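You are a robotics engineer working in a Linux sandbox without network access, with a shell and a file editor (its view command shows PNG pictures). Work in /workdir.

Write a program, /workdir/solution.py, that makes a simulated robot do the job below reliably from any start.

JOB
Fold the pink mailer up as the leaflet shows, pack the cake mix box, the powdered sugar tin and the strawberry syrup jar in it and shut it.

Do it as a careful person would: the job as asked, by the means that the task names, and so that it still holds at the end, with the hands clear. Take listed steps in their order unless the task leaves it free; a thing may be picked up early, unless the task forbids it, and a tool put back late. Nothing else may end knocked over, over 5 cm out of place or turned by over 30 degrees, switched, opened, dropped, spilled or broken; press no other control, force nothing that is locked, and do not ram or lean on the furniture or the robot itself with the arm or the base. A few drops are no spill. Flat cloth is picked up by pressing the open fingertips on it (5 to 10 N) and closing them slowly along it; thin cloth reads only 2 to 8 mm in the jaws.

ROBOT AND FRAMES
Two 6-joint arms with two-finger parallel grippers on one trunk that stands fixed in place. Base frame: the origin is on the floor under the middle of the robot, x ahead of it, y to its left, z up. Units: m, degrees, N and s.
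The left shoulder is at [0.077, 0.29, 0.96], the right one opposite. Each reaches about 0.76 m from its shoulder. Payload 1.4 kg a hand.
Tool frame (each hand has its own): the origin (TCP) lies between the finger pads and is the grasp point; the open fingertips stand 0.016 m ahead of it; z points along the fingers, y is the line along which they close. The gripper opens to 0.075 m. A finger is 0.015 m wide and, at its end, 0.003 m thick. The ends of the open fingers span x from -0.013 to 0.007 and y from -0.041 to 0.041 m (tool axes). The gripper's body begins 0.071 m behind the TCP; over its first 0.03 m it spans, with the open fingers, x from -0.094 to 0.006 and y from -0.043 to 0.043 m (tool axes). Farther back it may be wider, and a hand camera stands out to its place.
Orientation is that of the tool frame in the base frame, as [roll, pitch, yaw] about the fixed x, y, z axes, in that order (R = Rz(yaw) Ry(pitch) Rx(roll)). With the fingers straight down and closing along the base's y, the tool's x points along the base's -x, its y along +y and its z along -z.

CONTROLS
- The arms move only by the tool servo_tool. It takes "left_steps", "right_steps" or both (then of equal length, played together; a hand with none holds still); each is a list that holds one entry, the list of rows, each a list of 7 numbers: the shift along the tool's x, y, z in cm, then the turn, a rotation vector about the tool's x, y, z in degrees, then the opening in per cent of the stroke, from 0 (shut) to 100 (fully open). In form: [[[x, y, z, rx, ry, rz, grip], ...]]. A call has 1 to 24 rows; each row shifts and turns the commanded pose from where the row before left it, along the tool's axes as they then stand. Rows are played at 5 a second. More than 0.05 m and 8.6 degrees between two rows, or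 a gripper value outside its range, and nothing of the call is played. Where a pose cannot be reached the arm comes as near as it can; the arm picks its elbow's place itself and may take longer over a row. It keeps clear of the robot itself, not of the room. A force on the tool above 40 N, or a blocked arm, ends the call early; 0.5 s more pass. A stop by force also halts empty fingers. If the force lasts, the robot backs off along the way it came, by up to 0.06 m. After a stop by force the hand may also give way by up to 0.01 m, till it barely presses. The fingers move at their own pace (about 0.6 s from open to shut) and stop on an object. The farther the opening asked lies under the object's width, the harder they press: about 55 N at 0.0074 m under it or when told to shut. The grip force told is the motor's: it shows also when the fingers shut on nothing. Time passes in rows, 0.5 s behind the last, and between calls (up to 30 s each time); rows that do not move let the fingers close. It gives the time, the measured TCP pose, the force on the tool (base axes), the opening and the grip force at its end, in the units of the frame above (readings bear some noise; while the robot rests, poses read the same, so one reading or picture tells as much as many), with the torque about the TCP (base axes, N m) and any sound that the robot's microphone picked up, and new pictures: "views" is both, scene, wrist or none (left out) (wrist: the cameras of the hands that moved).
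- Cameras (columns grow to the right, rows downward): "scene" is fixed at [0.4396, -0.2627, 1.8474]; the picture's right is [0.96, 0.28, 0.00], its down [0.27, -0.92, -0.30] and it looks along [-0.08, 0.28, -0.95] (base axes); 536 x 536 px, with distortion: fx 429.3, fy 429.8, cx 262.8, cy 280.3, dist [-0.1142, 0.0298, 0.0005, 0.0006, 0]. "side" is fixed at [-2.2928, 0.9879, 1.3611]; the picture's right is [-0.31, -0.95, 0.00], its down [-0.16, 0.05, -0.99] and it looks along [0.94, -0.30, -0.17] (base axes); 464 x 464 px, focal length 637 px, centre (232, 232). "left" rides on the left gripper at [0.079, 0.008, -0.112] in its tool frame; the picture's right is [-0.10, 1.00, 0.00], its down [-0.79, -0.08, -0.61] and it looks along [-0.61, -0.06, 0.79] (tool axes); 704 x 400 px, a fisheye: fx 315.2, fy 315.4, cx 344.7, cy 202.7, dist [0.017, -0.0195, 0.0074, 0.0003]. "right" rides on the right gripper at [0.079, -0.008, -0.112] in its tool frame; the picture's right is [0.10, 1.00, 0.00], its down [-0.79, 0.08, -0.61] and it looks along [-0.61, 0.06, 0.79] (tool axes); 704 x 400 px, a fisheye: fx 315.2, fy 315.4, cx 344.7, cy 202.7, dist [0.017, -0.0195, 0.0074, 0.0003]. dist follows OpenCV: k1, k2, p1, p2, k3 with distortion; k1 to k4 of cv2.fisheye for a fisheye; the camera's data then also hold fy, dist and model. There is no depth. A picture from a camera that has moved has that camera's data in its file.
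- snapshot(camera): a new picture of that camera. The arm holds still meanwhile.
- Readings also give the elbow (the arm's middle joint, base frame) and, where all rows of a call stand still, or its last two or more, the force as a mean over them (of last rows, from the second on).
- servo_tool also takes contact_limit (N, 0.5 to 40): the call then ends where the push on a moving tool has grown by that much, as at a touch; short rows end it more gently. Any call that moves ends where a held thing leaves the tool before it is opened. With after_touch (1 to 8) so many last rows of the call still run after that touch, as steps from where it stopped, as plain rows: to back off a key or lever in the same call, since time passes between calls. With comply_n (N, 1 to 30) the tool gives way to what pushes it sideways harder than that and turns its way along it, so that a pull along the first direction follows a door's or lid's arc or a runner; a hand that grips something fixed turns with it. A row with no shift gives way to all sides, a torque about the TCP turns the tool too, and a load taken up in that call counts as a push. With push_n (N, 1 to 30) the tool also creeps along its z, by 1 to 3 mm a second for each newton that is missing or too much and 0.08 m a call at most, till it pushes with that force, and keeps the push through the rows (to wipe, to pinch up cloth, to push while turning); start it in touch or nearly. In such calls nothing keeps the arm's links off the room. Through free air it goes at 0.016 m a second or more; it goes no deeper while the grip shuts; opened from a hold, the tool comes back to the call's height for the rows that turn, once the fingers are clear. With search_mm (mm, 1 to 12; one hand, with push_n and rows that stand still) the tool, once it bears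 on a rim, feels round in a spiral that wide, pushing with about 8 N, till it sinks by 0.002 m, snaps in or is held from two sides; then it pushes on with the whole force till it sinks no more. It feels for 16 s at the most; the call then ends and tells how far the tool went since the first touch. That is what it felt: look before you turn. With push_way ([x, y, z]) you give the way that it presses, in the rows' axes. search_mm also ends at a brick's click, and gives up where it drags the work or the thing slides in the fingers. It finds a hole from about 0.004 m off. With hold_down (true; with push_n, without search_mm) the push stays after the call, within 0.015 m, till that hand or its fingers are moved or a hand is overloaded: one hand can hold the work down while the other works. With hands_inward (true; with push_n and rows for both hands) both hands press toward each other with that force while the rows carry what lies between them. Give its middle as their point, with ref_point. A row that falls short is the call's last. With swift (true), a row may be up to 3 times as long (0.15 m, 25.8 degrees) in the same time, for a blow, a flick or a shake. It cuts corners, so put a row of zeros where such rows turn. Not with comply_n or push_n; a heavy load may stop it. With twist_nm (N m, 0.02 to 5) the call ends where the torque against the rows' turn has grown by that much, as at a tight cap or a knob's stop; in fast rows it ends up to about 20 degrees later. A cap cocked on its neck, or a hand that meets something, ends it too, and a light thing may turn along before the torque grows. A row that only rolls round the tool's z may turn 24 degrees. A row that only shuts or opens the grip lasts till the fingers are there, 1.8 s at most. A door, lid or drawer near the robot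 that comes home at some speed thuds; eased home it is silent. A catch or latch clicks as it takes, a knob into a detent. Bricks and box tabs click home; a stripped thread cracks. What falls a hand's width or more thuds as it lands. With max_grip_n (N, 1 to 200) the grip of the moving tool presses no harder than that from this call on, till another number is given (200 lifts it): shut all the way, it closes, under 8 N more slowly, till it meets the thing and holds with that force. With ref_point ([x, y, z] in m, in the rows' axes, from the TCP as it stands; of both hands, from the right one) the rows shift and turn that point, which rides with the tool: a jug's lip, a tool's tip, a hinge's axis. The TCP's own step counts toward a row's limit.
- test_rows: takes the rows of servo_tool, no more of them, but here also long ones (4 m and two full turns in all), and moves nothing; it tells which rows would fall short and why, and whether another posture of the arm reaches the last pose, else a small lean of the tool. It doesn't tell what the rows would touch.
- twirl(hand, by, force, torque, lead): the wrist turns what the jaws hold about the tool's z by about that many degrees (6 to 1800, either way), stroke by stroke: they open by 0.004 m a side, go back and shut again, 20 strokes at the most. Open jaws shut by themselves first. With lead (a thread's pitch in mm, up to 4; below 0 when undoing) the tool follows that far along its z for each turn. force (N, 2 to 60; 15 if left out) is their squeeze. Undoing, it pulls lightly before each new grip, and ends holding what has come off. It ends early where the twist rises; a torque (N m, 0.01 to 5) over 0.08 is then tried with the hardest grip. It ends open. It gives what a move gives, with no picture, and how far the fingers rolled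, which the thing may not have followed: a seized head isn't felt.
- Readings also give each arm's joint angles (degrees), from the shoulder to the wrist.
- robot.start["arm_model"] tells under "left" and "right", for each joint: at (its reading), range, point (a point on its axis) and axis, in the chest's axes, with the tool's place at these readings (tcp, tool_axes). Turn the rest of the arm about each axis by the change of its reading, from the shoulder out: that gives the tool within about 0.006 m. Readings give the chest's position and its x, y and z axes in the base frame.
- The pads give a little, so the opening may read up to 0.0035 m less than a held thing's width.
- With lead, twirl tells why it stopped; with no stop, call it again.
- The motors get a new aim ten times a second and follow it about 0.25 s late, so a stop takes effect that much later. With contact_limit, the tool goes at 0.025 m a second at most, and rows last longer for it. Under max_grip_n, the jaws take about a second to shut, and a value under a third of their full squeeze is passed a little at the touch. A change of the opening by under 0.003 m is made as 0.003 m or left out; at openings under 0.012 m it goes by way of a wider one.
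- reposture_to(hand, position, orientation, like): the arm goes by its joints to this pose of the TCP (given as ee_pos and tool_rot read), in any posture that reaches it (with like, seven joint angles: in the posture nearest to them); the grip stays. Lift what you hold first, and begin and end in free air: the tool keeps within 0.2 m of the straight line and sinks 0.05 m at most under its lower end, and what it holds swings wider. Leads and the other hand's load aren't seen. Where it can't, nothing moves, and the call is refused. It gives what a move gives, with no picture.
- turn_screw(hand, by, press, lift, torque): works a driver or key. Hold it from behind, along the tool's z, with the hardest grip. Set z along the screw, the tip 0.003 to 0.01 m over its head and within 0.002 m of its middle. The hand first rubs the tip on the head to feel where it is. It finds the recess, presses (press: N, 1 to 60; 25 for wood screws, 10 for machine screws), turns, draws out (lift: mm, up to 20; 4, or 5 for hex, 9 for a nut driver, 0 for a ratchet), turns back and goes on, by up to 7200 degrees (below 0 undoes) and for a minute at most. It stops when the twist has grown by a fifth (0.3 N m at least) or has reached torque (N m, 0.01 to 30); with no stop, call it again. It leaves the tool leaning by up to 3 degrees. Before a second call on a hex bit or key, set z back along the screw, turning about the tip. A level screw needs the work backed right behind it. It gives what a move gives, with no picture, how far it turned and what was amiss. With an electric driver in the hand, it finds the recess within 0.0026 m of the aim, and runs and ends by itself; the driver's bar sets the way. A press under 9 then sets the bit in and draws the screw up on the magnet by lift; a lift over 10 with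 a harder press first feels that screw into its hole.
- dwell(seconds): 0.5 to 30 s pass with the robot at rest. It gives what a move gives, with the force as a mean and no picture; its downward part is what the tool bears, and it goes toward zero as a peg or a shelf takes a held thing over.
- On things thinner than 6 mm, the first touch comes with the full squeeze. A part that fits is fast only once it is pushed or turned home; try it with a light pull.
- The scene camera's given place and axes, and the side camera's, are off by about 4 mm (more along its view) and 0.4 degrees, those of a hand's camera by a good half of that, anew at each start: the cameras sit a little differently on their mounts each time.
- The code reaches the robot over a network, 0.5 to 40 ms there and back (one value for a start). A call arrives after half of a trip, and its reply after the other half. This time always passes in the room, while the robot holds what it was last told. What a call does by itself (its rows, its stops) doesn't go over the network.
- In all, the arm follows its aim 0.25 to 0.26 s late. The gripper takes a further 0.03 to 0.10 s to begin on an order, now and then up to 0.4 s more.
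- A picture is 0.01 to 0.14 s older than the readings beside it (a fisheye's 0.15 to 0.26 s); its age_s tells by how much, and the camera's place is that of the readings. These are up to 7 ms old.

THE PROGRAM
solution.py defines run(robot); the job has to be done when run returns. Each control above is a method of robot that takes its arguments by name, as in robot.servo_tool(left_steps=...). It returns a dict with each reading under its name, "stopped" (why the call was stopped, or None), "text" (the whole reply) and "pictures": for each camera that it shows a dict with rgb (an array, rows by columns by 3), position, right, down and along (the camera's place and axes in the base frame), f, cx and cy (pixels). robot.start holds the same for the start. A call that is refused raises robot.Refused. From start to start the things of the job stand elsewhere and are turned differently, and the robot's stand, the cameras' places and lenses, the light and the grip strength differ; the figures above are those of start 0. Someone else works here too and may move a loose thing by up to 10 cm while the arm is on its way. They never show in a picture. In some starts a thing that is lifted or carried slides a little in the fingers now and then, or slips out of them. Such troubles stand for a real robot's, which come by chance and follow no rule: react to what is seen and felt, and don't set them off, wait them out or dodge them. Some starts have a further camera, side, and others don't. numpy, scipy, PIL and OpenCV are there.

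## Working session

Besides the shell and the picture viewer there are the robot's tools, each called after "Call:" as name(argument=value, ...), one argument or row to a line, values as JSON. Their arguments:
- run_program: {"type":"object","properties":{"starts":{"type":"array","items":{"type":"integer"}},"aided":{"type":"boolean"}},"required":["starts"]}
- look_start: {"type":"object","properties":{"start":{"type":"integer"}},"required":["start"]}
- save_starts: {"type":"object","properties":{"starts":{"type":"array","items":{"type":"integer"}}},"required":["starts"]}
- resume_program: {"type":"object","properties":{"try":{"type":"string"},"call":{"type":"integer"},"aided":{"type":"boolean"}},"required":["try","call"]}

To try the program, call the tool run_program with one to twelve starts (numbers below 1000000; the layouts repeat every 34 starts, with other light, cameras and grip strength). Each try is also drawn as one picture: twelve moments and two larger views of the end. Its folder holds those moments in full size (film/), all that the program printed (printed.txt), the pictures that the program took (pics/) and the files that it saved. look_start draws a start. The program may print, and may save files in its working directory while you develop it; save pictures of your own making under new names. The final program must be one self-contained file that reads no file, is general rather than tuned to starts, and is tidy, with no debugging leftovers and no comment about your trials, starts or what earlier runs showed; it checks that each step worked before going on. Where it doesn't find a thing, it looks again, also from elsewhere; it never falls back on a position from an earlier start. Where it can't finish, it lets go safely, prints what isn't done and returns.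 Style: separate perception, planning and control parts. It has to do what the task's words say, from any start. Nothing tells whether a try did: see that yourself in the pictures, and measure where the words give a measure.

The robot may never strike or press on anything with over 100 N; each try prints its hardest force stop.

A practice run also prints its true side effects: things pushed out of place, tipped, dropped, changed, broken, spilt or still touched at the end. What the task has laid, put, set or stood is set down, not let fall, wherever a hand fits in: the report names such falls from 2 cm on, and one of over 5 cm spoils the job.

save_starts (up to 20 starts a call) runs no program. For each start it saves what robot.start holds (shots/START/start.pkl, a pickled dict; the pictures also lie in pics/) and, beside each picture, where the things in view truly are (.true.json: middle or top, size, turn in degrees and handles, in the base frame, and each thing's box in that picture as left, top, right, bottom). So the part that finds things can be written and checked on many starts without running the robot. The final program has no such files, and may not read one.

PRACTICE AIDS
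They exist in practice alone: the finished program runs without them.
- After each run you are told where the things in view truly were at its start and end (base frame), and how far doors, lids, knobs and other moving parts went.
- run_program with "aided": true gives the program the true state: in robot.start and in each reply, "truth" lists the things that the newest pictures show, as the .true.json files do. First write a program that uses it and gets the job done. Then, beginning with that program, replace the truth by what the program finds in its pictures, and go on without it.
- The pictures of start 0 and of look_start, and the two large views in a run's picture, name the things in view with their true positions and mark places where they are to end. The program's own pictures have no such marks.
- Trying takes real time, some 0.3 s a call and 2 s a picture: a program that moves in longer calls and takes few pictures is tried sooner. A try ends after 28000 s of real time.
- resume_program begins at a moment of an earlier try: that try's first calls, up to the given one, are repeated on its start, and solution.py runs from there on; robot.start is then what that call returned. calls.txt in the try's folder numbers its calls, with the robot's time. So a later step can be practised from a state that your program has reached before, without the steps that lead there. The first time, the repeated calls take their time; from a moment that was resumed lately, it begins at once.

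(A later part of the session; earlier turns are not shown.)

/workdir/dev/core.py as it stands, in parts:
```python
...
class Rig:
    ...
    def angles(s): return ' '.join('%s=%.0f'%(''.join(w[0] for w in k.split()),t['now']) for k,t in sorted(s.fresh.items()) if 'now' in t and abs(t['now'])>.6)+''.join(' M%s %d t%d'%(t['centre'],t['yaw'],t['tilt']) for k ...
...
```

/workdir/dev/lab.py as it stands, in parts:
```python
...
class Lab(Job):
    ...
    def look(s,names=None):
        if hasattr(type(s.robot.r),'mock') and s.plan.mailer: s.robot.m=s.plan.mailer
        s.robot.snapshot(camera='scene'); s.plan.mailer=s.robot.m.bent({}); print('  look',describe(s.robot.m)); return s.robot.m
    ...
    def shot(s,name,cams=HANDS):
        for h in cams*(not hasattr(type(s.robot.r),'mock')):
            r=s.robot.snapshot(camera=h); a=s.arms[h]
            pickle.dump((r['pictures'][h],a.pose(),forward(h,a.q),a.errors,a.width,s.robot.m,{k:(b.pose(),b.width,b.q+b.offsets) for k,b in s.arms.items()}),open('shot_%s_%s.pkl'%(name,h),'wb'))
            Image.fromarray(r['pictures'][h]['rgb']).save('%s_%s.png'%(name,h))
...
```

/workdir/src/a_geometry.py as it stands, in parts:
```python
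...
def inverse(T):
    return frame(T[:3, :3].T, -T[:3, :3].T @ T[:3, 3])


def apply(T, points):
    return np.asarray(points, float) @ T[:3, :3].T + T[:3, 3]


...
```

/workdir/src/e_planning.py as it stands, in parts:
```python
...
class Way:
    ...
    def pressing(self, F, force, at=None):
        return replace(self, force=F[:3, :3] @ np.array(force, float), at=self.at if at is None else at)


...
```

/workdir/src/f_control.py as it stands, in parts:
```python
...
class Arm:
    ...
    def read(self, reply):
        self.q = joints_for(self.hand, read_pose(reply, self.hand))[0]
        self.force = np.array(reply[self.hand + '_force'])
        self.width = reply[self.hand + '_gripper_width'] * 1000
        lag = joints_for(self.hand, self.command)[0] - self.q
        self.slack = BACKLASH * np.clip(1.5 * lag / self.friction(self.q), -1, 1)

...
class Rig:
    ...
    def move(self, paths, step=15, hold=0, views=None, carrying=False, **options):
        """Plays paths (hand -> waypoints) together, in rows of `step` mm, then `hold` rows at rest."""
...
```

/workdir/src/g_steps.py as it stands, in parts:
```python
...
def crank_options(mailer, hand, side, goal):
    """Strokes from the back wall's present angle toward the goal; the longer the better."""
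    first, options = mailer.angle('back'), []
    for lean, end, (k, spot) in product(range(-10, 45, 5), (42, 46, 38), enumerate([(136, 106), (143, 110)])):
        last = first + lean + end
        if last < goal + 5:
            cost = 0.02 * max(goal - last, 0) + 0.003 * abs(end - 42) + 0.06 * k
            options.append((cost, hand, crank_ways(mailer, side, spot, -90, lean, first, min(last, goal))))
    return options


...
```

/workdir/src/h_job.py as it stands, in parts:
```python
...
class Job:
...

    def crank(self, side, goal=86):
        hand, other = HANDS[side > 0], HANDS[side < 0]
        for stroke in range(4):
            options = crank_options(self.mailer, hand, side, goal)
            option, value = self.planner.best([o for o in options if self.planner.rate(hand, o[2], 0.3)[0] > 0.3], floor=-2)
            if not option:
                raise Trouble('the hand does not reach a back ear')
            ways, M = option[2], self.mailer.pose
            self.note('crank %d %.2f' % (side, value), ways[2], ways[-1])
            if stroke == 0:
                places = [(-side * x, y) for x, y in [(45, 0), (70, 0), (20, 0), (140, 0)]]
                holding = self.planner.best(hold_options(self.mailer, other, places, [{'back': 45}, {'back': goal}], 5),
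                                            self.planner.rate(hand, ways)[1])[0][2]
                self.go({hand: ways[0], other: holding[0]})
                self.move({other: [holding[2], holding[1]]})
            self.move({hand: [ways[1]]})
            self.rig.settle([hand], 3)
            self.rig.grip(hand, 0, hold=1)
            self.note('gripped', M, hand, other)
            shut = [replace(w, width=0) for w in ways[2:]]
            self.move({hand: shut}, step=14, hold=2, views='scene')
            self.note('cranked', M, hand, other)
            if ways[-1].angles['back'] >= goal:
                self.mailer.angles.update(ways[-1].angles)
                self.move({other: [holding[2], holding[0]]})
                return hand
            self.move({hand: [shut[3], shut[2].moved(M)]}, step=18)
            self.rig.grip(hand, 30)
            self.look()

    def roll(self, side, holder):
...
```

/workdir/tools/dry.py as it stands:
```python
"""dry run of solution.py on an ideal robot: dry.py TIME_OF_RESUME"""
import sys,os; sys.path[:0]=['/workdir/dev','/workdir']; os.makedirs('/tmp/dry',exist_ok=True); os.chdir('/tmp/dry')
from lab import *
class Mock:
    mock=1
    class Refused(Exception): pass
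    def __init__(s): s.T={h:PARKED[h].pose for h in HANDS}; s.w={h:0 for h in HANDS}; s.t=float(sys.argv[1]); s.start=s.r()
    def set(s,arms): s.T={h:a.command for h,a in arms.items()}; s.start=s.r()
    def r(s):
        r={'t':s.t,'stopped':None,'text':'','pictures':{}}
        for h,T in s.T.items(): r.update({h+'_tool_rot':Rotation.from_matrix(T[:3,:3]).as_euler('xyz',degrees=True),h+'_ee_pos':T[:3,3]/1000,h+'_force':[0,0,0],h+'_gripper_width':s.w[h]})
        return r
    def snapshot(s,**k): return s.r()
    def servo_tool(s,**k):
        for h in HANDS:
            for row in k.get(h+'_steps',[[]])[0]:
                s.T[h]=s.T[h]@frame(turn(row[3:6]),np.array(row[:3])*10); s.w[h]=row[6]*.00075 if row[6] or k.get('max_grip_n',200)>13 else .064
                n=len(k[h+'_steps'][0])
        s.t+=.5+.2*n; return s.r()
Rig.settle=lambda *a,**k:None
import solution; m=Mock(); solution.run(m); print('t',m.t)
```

```bash
cd /workdir && tail -2 runs/036*/calls.txt; python3 - <<'E'
p='src/h_job.py'; s=open(p).read()
s=s.replace("def crank(self, side, goal=86)","def crank(self, side, goal=87)").replace("if ways[-1].angles['back'] >= goal:","if ways[-1].angles['back'] >= goal - 3 or stroke == 3:")
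s=s.replace("""                self.move({other: [holding[2], holding[0]]})
""","""                self.move({other: [holding[2], holding[0]],
                           hand: [shut[-1].pressing(M, (0, 0, -12), apply(inverse(shut[-1].pose) @ M, (side * 90, 20, 0)))]})
""")
open(p,'w').write(s)
p='src/g_steps.py'; s=open(p).read()
s=s.replace("product(range(-10, 45, 5), (42, 46, 38),","product(range(-9, 45, 3), (42, 45, 48, 39),").replace("if last < goal + 5:","if last < goal + 3:")
open(p,'w').write(s)
E
cat > solution.py <<'E'
import sys; sys.path.insert(0,'/workdir/dev')
from lab import *
@guarded
def run(robot):
    j=Lab(robot,'036')
    h=j.crank(-1); j.look(); j.roll(1,h); j.shot('c')
E
python3 tools/dry.py 303.6 | cut -c1-200
```

```text
163 304.4 s servo_tool
164 304.5 s snapshot
resume 303.6 /st_303.3.pkl
  look M(415,126,-77.5) fr=86 l.frea=87 r.frea=92 l.baea=86 r.baea=90 l.in=20 r.in=13
crank -1 0.38 [-90   5   0] cam-90 lean[0 9] || [-90   5   0] cam-90 lean[  0 -48]
  look M(415,126,-77.5) fr=86 l.frea=87 r.frea=92 l.baea=86 r.baea=90 l.in=20 r.in=13
crank -1 0.38 [-90   5   0] cam-90 lean[0 9] || [-90   5   0] cam-90 lean[  0 -48]
  look M(415,126,-77.5) fr=86 l.frea=87 r.frea=92 l.baea=86 r.baea=90 l.in=20 r.in=13
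crank -1 0.38 [-90   5   0] cam-90 lean[0 9] || [-90   5   0] cam-90 lean[  0 -48]
  look M(415,126,-77.5) fr=86 l.frea=87 r.frea=92 l.baea=86 r.baea=90 l.in=20 r.in=13
crank -1 0.38 [-90   5   0] cam-90 lean[0 9] || [-90   5   0] cam-90 lean[  0 -48]
  look M(415,126,-77.5) fr=86 l.frea=87 ba=57 r.frea=92 l.baea=90 r.baea=90 l.in=20 r.in=13
roll 1 1.00 [257   0   3] cam-96 lean[ 35 -18] || [100   0  25] cam-90 lean[  0 -18]
t 364.79999999999984
```

Call:
resume_program(
  try="036_start16",
  call=164,
  aided=true,
)

```text
start 16: the program ran to its end; ended at 380 s after 49 calls; force stops 0; side effects: kit box left back ear is still touched; kit box right side is still touched; kit box right inner is still touched; picture: runs/037_start16/film.png
truly, at the start (base frame, m): pink mailer middle [0.349, 0.125, 0.741], turned -63.0 degrees; cake mix box middle [0.541, -0.138, 0.766], turned 56.0 degrees; pink mailer inside top [0.353, 0.127, 0.743], turned -63.0 degrees; powdered sugar tin middle [0.604, -0.204, 0.766], turned 41.0 degrees; strawberry syrup jar middle [0.688, -0.231, 0.773], turned 53.0 degrees; pink mailer front wall middle [0.258, 0.078, 0.741], turned to 0.0 degrees (shut 90.0, open 0.0); pink mailer left outer wall middle [0.283, 0.254, 0.741], turned to 0.0 degrees (shut 90.0, open 0.0); pink mailer left front ear middle [0.197, 0.199, 0.741], turned to -0.0 degrees (shut 90.0, open 0.0); pink mailer back wall middle [0.441, 0.172, 0.741], turned to -0.0 degrees (shut 90.0, open 0.0); pink mailer right front ear middle [0.321, -0.042, 0.741], turned to -0.0 degrees (shut 90.0, open 0.0); pink mailer right outer wall middle [0.416, -0.004, 0.741], turned to 0.0 degrees (shut 90.0, open 0.0); pink mailer left wall top middle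 [0.265, 0.289, 0.741], turned to 0.0 degrees (shut 90.0, open 0.0); pink mailer left back ear middle [0.378, 0.292, 0.741], turned to 0.0 degrees (shut 90.0, open 0.0); pink mailer right wall top middle [0.434, -0.039, 0.741], turned to 0.0 degrees (shut 90.0, open 0.0); pink mailer right back ear middle [0.502, 0.052, 0.741], turned to 0.0 degrees (shut 90.0, open 0.0); pink mailer left inner wall middle [0.247, 0.324, 0.741], turned to 0.0 degrees (shut 90.0, open 0.0)
truly, at the end (base frame, m): pink mailer middle [0.424, 0.129, 0.742], turned -80.0 degrees; cake mix box middle [0.554, -0.152, 0.766], turned 55.0 degrees; pink mailer inside top [0.428, 0.13, 0.743], turned -80.0 degrees; powdered sugar tin middle [0.616, -0.219, 0.766], turned 40.0 degrees; strawberry syrup jar middle [0.7, -0.246, 0.773], turned 52.0 degrees; pink mailer right wall top middle [0.442, 0.024, 0.818], turned to 27.0 degrees (shut 90.0, open 0.0); pink mailer right inner wall middle [0.438, 0.047, 0.792], turned to 115.8 degrees (shut 90.0, open 0.0); pink mailer left back ear middle [0.45, 0.24, 0.782], turned to 90.1 degrees (shut 90.0, open 0.0); pink mailer right outer wall middle [0.442, 0.022, 0.779], turned to 89.7 degrees (shut 90.0, open 0.0); pink mailer right front ear middle [0.403, 0.02, 0.779], turned to 91.9 degrees (shut 90.0, open 0.0); pink mailer right back ear middle [0.485, 0.033, 0.782], turned to 89.5 degrees (shut 90.0, open 0.0); pink mailer left front ear middle [0.368, 0.228, 0.779], turned to 87.2 degrees (shut 90.0, open 0.0); pink mailer left outer wall middle [0.4, 0.272, 0.742], turned to 0.1 degrees (shut 90.0, open 0.0); pink mailer left lid wing middle [0.498, 0.268, 0.877], turned to 0.1 degrees (shut 90.0, open 0.0); pink mailer left wall top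 middle [0.393, 0.312, 0.742], turned to -0.3 degrees (shut 90.0, open 0.0); pink mailer back wall middle [0.497, 0.142, 0.777], turned to 78.1 degrees (shut 90.0, open 0.0)
truly, parts that move: pink mailer front wall turns from 90 (shut) to 0 (open) degrees: 0 at the start, 0 to 154.4 on the way, 86 at the end; pink mailer left outer wall turns from 90 (shut) to 0 (open) degrees: 0 at the start, 0 to 0.1 on the way, 0.1 at the end; pink mailer left front ear turns from 90 (shut) to 0 (open) degrees: -0 at the start, -45.1 to 165.3 on the way, 87.2 at the end; pink mailer back wall turns from 90 (shut) to 0 (open) degrees: -0 at the start, -0 to 78.1 on the way, 78.1 at the end; pink mailer right front ear turns from 90 (shut) to 0 (open) degrees: -0 at the start, -45.1 to 172 on the way, 91.9 at the end; pink mailer right outer wall turns from 90 (shut) to 0 (open) degrees: 0 at the start, 0 to 90.5 on the way, 89.7 at the end; pink mailer left wall top turns from 90 (shut) to 0 (open) degrees: 0 at the start, -0.3 to 0 on the way, -0.3 at the end; pink mailer left back ear turns from 90 (shut) to 0 (open) degrees: 0 at the start, 0 to 90.3 on the way, 90.1 at the end
```

```bash
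cd /workdir && tools/log | grep -v gripped | cut -c1-250
```

```text
resume 304.5 /st_304.4.pkl
  look M(415,126,-77.5) fr=86 l.frea=87 r.frea=92 l.baea=86 r.baea=90 l.in=20 r.in=13
crank -1 0.38 [-90   5   0] cam-90 lean[0 9] || [-90   5   0] cam-90 lean[  0 -48]
320.5 c153 cranked  L[-90.4   1.8   3. ] e[-0.4 -3.2  3. ] F[ 0.1 -2.3  7.8] w2.0 R[146.4  -6.2  -1.8] e[ 6.4 -6.2 -6.3] F[-1.1 -1.   6.3] w0.0 | M(413,126,-77.0) fr=86 l.frea=87 ba=56 r.frea=92 l.baea=89 r.baea=90 l.in=20 r.in=13
  look M(418,127,-78.3) fr=86 l.frea=87 ba=18 r.frea=92 l.baea=86 r.baea=90 l.in=20 r.in=13
crank -1 0.69 [-90   5   0] cam-90 lean[0 9] || [-90   5   0] cam-90 lean[  0 -45]
331.9 c159 cranked  L[-90.1   1.5   2.9] e[-0.1 -3.5  2.9] F[ 0.2 -2.3  7.7] w2.0 R[146.7  -6.1  -1.6] e[ 6.6 -4.7 -6.1] F[-0.2  0.1  6.1] w0.0 | M(418,127,-78.3) fr=86 l.frea=87 ba=72 r.frea=92 l.baea=89 r.baea=90 l.in=20 r.in=13
  look M(422,128,-79.6) fr=86 l.frea=87 ba=23 r.frea=92 l.baea=86 r.baea=90 l.in=20 r.in=13
crank -1 0.75 [-90   5   0] cam-90 lean[0 9] || [-90   5   0] cam-90 lean[  0 -42]
344.6 c167 cranked  L[-90.8   2.5   1.8] e[-0.8 -2.5  1.8] F[1.1 0.9 5.1] w2.0 R[147.2  -6.   -1.5] e[ 7.  -3.2 -6. ] F[-0.2 -0.4  5.9] w0.0 | M(420,128,-78.6) fr=86 l.frea=87 ba=74 r.frea=92 l.baea=88 r.baea=90 l.in=20 r.in=13
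  look M(425,129,-79.9) fr=86 l.frea=87 ba=26 r.frea=92 l.baea=86 r.baea=90 l.in=20 r.in=13
crank -1 0.80 [-90   5   0] cam-90 lean[0 9] || [-90   5   0] cam-90 lean[  0 -42]
356.9 c175 cranked  L[-89.3   8.    6.1] e[0.7 3.  6.1] F[-0.1 -1.8  9.1] w2.0 R[147.5  -6.8  -1.6] e[ 6.9 -2.2 -6.1] F[-0.3 -0.2  5.9] w0.0 | M(425,129,-79.9) fr=86 l.frea=87 ba=76 r.frea=92 l.baea=90 r.baea=90 l.in=20 r.in=13
  look M(425,129,-79.9) fr=86 l.frea=87 ba=77 r.frea=92 l.baea=90 r.baea=90 l.in=20 r.in=13
roll 1 1.00 [257   0   3] cam-96 lean[ 35 -18] || [100   0  25] cam-90 lean[  0 -18]
365.1 c180 roll  R[249.4   0.5  31.3] e[-1.5  0.5  3.9] F[ 0.6 -0.1 -1.1] w0.0 L[-89.1  20.8   4.6] e[0.9 0.8 4.6] F[0.8 1.6 8.4] w2.0 | M(425,129,-79.9) fr=86 l.frea=87 ba=77 r.frea=92 r.ou=6 l.baea=90 r.ri=4 r.baea=90 l.in=20 r.in=18
367.9 c181 roll  R[194.2   1.7 105.1] e[-4.2  1.7  2.5] F[ 1.3 -0.1 -1. ] w8.8 L[-89.   20.7   4.6] e[1.  0.7 4.6] F[0.8 1.7 9. ] w2.0 | M(425,129,-80.1) fr=86 l.frea=87 ba=77 r.frea=92 r.ou=34 l.baea=90 r.ri=11 r.baea=90 l.in=20 r.in=28
370.4 c182 roll  R[114.3   1.2 135.7] e[-4.7  1.2  5.5] F[ 1.1 -2.   0.3] w67.6 L[-89.   20.7   4.5] e[1.  0.7 4.5] F[0.7 1.1 9.2] w2.0 | M(423,129,-80.7) fr=86 l.frea=87 ba=77 r.frea=92 r.ou=73 l.baea=90 r.ri=8 r.baea=90 l.in=20 r.in=24
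372.6 c183 roll  R[ 63.6   0.2 116.1] e[-2.2  0.2  0.4] F[ 0.8 -2.1  2.6] w67.6 L[-89.1  20.6   4.5] e[0.9 0.6 4.5] F[2.  0.3 8.2] w2.0 | M(423,129,-80.7) fr=86 l.frea=87 ba=77 r.frea=92 r.ou=90 l.baea=90 r.ri=14 r.baea=91 l.in=20 r.in=34
374.1 c184 roll  R[51.4 -0.2 81.7] e[-2.1 -0.2 -2.5] F[ 1.3 -1.7  1.8] w68.0 L[-89.1  20.6   4.5] e[0.9 0.6 4.5] F[1.9 2.5 9. ] w2.0 | M(423,129,-80.7) fr=86 l.frea=87 ba=77 r.frea=92 r.ou=90 l.baea=90 r.ri=17 r.baea=91 l.in=20 r.in=72
375.4 c185 roll  R[56.5  0.5 63. ] e[ 1.1  0.5 -5.1] F[-0.4  0.4  2.1] w67.6 L[-89.1  20.6   4.5] e[0.9 0.6 4.5] F[-0.2  0.7  7.5] w2.0 | M(423,129,-80.7) fr=86 l.frea=87 ba=77 r.frea=92 r.ou=89 l.baea=90 r.ri=17 r.baea=90 l.in=20 r.in=96
376.7 c186 roll  R[58.3 -0.9 54.6] e[-8.  -0.9 11. ] F[-0.2 -1.7  9.7] w52.4 L[-89.7  20.5   4.4] e[0.3 0.5 4.4] F[ 1. -1.  7.] w2.0 | M(423,129,-80.7) fr=86 l.frea=87 ba=77 r.frea=92 r.ou=90 l.baea=90 r.ri=9 r.baea=94 l.in=20 r.in=111
377.9 c187 roll  R[76.7  0.5 49.3] e[-10.9   0.5  21.3] F[ 0.7 -1.3 14.7] w30.8 L[-90.3  20.3   4.2] e[-0.3  0.3  4.2] F[ 1.3 -1.6  7.1] w2.0 | M(424,129,-80.4) fr=86 l.frea=87 ba=77 r.frea=92 r.ou=90 l.baea=90 r.ri=20 r.baea=90 l.in=20 r.in=118
378.6 c188 roll  R[86.4  1.3 51.1] e[-14.    1.3  26.3] F[-1.5  0.4  8.3] w27.6 L[-90.  20.   4.] e[-0.  0.  4.] F[ 0.6 -3.6 11.3] w2.0 | M(424,129,-80.4) fr=86 l.frea=87 ba=78 r.frea=92 r.ou=90 l.baea=90 r.ri=24 r.baea=90 l.in=20 r.in=117
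379.4 c189 shut  R[86.9  1.6 51.5] e[-13.5   1.6  26.7] F[-1.3  0.5  8. ] w26.4 L[-89.3  19.8   3.9] e[ 0.7 -0.2  3.9] F[ 0.3 -3.7  9.3] w2.0 | M(424,129,-80.4) fr=86 l.frea=87 ba=78 r.frea=92 r.ou=90 l.baea=90 r.ri=26 r.baea=90 l.in=20 r.in=116
```

```bash
cd /workdir; ls; ls src dev tools; wc -l src/*.py dev/*.py tools/*; ls runs | tail -5
```

```text
dev
pics
runs
shots
solution.py
src
start0
tools
v
dev:
__pycache__
body.py
core.py
flat.py
kin.py
lab.py
s29a.pkl
sk.py

src:
a_geometry.py
b_robot.py
c_mailer.py
e_planning.py
f_control.py
g_steps.py
h_job.py

tools:
__pycache__
build.py
cam.py
crop.py
dry.py
fitcol.py
log
mont.py
topall.py
    100 src/a_geometry.py
    110 src/b_robot.py
     77 src/c_mailer.py
    221 src/e_planning.py
    173 src/f_control.py
    196 src/g_steps.py
    176 src/h_job.py
     61 dev/body.py
    143 dev/core.py
     43 dev/flat.py
     51 dev/kin.py
    121 dev/lab.py
     22 dev/sk.py
      0 tools/__pycache__
      4 tools/build.py
     34 tools/cam.py
      8 tools/crop.py
     21 tools/dry.py
     42 tools/fitcol.py
      2 tools/log
     14 tools/mont.py
     18 tools/topall.py
   1637 total
033_start16
034_start16
035_start16
036_start16
037_start16wc: tools/__pycache__: Is a directory
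```

```bash
cd /workdir; cat src/a_geometry.py src/b_robot.py src/c_mailer.py
```

```text
"""Fold the pink mailer as its leaflet shows, pack the three goods in it and shut it.

Parts: geometry, models of robot and mailer, perception, planning, control, the steps of the job.
Lengths are in millimetres and angles in degrees, except for joint angles (radians).
"""
import re
from dataclasses import dataclass, field, replace
from heapq import heappop, heappush
from itertools import product

import cv2
import numpy as np
from scipy.optimize import least_squares
from scipy.spatial.distance import cdist
from scipy.spatial.transform import Rotation


class Trouble(Exception):
    """A step could not be done as planned."""


# ---------------------------------------------------------------------------------------------
# Geometry
# ---------------------------------------------------------------------------------------------

def cos(a):
    return np.cos(np.radians(a))


def sin(a):
    return np.sin(np.radians(a))


def wrap(a):
    return (a + 180) % 360 - 180


def rx(a):
    c, s = cos(a), sin(a)
    return np.array([[1, 0, 0], [0, c, -s], [0, s, c]])


def ry(a):
    c, s = cos(a), sin(a)
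    return np.array([[c, 0, s], [0, 1, 0], [-s, 0, c]])


def rz(a):
    c, s = cos(a), sin(a)
    return np.array([[c, -s, 0], [s, c, 0], [0, 0, 1]])


def turn(vector):
    """The rotation matrix of a rotation vector."""
    return cv2.Rodrigues(np.radians(np.asarray(vector, float)))[0]


def turn_vector(R):
    return Rotation.from_matrix(R).as_rotvec(degrees=True)


def frame(R=None, p=(0, 0, 0)):
    T = np.eye(4)
    T[:3, 3] = p
    if R is not None:
        T[:3, :3] = R
    return T


def shift(x=0, y=0, z=0):
    return frame(None, (x, y, z))


def about(R, point):
    """The motion that turns by R about a point."""
    point = np.asarray(point, float)
    return frame(R, point - R @ point)


def inverse(T):
    return frame(T[:3, :3].T, -T[:3, :3].T @ T[:3, 3])


def apply(T, points):
    return np.asarray(points, float) @ T[:3, :3].T + T[:3, 3]


def heading(T):
    return np.degrees(np.arctan2(T[1, 0], T[0, 0]))


def blend(A, B, t):
    R = A[:3, :3] @ turn(turn_vector(A[:3, :3].T @ B[:3, :3]) * t)
    return frame(R, A[:3, 3] * (1 - t) + B[:3, 3] * t)


def apart(A, B):
    """Distance and angle between two poses."""
    c = (np.trace(A[:3, :3].T @ B[:3, :3]) - 1) / 2
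    return np.linalg.norm(A[:3, 3] - B[:3, 3]), np.degrees(np.arccos(np.clip(c, -1, 1)))
# ---------------------------------------------------------------------------------------------
# Model of the robot
# ---------------------------------------------------------------------------------------------

HANDS = ('left', 'right')
OTHER = {'left': 'right', 'right': 'left'}
MOUNT = {'left': np.array([60., 300, 960]), 'right': np.array([60., -300, 960])}
UPPER_ARM, FOREARM, WRIST = 264, np.array([245., 0, 60]), 74
FLANGE_TO_TOOL = np.array([[0, 0, 1.], [0, 1, 0], [-1, 0, 0]])
WRIST_TO_TCP = np.array([44, 0, 166.3])
LOW = np.radians([-148, -88, -88, -88, -88, -118])
HIGH = np.radians([148, 118, 85, 88, 88, 118])
DOWN = np.diag([-1., 1, -1])
OPEN = 75
TABLE = 740


def links(hand, q):
    """Frames of the shoulder, the elbow, the forearm's end, the two wrist links and the tool."""
    a = np.degrees(q)
    R = rz(a[0])
    shoulder = MOUNT[hand] + 20 * R[:, 0]
    upper = R @ ry(a[1])
    elbow = shoulder + UPPER_ARM * upper[:, 2]
    fore = upper @ ry(a[2])
    end = elbow + fore @ FOREARM
    pitched = fore @ ry(a[3])
    centre = end + WRIST * pitched[:, 0]
    yawed = pitched @ rz(a[4])
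    tool = yawed @ rx(a[5]) @ FLANGE_TO_TOOL
    return [frame(R, shoulder), frame(upper, elbow), frame(fore, end), frame(pitched, end),
            frame(yawed, centre), frame(tool, centre + tool @ WRIST_TO_TCP)]


def forward(hand, q):
    return links(hand, q)[-1]


def joints_for(hand, T):
    """Joint angles for a tool pose, and the room (degrees) that they leave to the limits."""
    R = T[:3, :3]
    centre = T[:3, 3] - R @ WRIST_TO_TCP - MOUNT[hand]
    swing = np.arctan2(centre[1], centre[0])
    W = rz(-np.degrees(swing)) @ R @ FLANGE_TO_TOOL.T
    pitch = np.arctan2(-W[2, 0], W[0, 0])
    x, z = np.hypot(centre[0], centre[1]) - 20 - WRIST * np.cos(pitch), centre[2] + WRIST * np.sin(pitch)
    fore, span = np.linalg.norm(FOREARM), np.hypot(x, z)
    bend = np.arccos(np.clip((span ** 2 - UPPER_ARM ** 2 - fore ** 2) / (2 * UPPER_ARM * fore), -1, 1))
    shoulder = np.arctan2(x, z) - np.arctan2(fore * np.sin(bend), UPPER_ARM + fore * np.cos(bend))
    elbow = bend - np.arctan2(FOREARM[0], FOREARM[2])
    q = np.array([swing, shoulder, elbow, pitch - shoulder - elbow,
                  np.arcsin(np.clip(W[1, 0], -1, 1)), np.arctan2(-W[1, 2], W[1, 1])])
    return q, min(room_of(q), 7 + (UPPER_ARM + fore - span - 8) * 0.9)


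def room_of(q):
    """Degrees to the nearest joint limit, a stretched elbow included."""
    return np.degrees(min((q - LOW).min(), (HIGH - q).min(), q[2] + np.arctan2(FOREARM[0], FOREARM[2]) - 0.2))


def jacobian(hand, q):
    """Shift (mm) and turn (rad) of the tool for each radian of each joint."""
    L = links(hand, q)
    axes = np.array([L[0][:3, 2], L[0][:3, 1], L[0][:3, 1], L[0][:3, 1], L[3][:3, 2], L[4][:3, 0]])
    points = np.array([MOUNT[hand]] + [L[i][:3, 3] for i in (0, 1, 2, 4, 4)])
    return np.vstack([np.cross(axes, L[5][:3, 3] - points).T, axes.T])


def tip(y=0.0):
    """A point between the fingertips, in the tool frame."""
    return np.array([-3, y, 16.])


# Balls that cover an arm: link, centre, radius, and the finger that it rides on. The first ones,
# up to HAND_BALLS, lie within the finer outline of hand_points.
BALLS = np.array(
    [[5, x, s * y, z, r, s] for s in (1, -1)
     for x, y, z, r in [(-4, 4, 4, 8), (-12, 12, -24, 10), (-11, 24, -62, 14), (-93, 22, -61, 13)]] +
    [[5, -59, 45, -95, 14, 0], [5, -59, -45, -95, 14, 0], [5, 92, 0, -122, 16, 0], [5, 36, 0, -115, 13, 0],
     [5, -42, 0, -135, 30, 0], [4, 0, 0, 0, 38, 0], [3, 10, 0, 0, 54, 0], [3, 71, 0, 66, 41, 0],
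     [2, -50, 0, -8, 40, 0], [2, -100, 0, -10, 33, 0], [2, -160, 0, -10, 34, 0], [2, -245, 0, -60, 45, 0]], float)
HAND_BALLS = 8
RADII = BALLS[:, 4]


def balls(chain, width):
    F = np.array(chain)[BALLS[:, 0].astype(int)]
    local = BALLS[:, 1:4] + np.outer(BALLS[:, 5], (0, width / 2, 0))
    return np.einsum('kij,kj->ki', F[:, :3, :3], local) + F[:, :3, 3]


def _finger_points():
    points = []
    for z in (16, 8, 0, -9, -18, -28, -38, -48, -58):
        back = np.interp(-z, [-16, 38, 50], [-9, -57, -90])
        flare = np.interp(-z, [-16, 0, 20, 42, 58], [3, 7, 14, 28, 33])
        points += [(x, y, z) for x in np.linspace(back, 3, int((3 - back) / 12) + 1) for y in (0, flare)]
    return np.array(points)


FINGER = _finger_points()
PALM = np.array([(x, y, z) for x in np.linspace(-94, 5, 9) for y in np.linspace(-1, 1, 9) for z in (-62, -88)])


def hand_points(width):
    """Points on the two fingers and, after them, on the gripper's body, in the tool frame."""
    finger = FINGER + (0, width / 2, 0)
    palm = PALM * (1, 55, 1)
    palm[::2, 1] *= max(1, (width / 2 + 35) / 55)
    return np.vstack([finger, finger * (1, -1, 1), palm])
# ---------------------------------------------------------------------------------------------
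# Model of the mailer
# Its frame lies on the table under the middle of the base: x to the right, y toward the lid.
# A side is 1 (right) or -1 (left). A crease's angle is 0 when flat and 90 in the finished box.
# ---------------------------------------------------------------------------------------------

CARD = 3
SIDES = (1, -1)


@dataclass
class Panel:
    parent: object
    crease: tuple       # a point on the crease, in the flat blank
    outward: float      # heading from the crease to the free edge
    length: float
    outline: list


def _panels():
    def both(half):
        return half + [(-x, y) for x, y in half[::-1]]

    panels = {
        'base': Panel(None, (0, 0), 0, 0, both([(108.2, -66.5), (108.2, 66.5)])),
        'front': Panel('base', (0, -66.5), -90, 73, both([(1, -128.5), (7, -131), (11, -139.2), (105, -139.2), (105, -66.5)])),
        'back': Panel('base', (0, 66.5), 90, 73, both([(105, 66.5), (105, 139.4)])),
        'lid': Panel('back', (0, 139.4), 90, 130, both([(97, 139.4), (97, 269.5)])),
        'flap': Panel('lid', (0, 269.5), 90, 66.5, both([(92, 269.5), (92, 320), (88, 330), (78, 336)]))}
    for s in SIDES:
        for name, parent, crease, length, outline in [
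                ('front ear', 'front', (105, -100), 62,
                 [(105, -137.5), (141, -135.5), (167, -121), (167, -74), (164, -70), (105, -70)]),
                ('back ear', 'back', (105, 100), 62,
                 [(105, 70), (164, 70), (167, 74), (167, 121), (141, 135.5), (105, 137.5)]),
                ('outer', 'base', (108.2, 0), 73, [(108.2, -66.8), (181.3, -66.8), (181.3, 66.8), (108.2, 66.8)]),
                ('rim', ('outer', s), (181.3, 0), 6.7, [(181.3, -66.8), (188, -63), (188, 63), (181.3, 66.8)]),
                ('inner', ('rim', s), (188, 0), 71,
                 [(188, -63), (259, -60), (259, -46), (262, -44), (262, -24), (259, -22),
                  (259, 22), (262, 24), (262, 44), (259, 46), (259, 60), (188, 63)]),
                ('wing', 'lid', (97, 218), 64,
                 [(97, 141), (117, 149), (133, 159.5), (146, 174), (161, 197), (161, 240), (97, 262)])]:
            panels[name, s] = Panel(parent, (s * crease[0], crease[1]), 90 - 90 * s, length,
                                    [(s * x, y) for x, y in outline[::s]])
    return panels


PANELS = _panels()
NAMES = list(PANELS)
BOUNDS = np.array([[(*np.min(p.outline, 0), CARD / 2), (*np.max(p.outline, 0), CARD / 2)] for p in PANELS.values()])


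@dataclass
class Mailer:
    pose: np.ndarray
    angles: dict = field(default_factory=dict)

    def angle(self, name):
        return self.angles.get(name, 0.0)

    def bent(self, angles):
        return Mailer(self.pose, {**self.angles, **angles})

    def frames(self):
        """For each panel, the motion from its place in the flat blank to its place in the room."""
        frames = {}
        for name, p in PANELS.items():
            frames[name] = frames.get(p.parent, self.pose)
            if self.angle(name):
                axis = np.array([sin(p.outward), -cos(p.outward), 0])
                frames[name] = frames[name] @ about(turn(axis * self.angle(name)), (*p.crease, CARD / 2))
        return frames

    def crease(self, name):
        """A frame under a crease, fixed to the parent panel: x along it, the flat panel toward -y."""
        p = PANELS[name]
        return self.frames()[p.parent] @ frame(rz(p.outward + 90), (*p.crease, 0))
```

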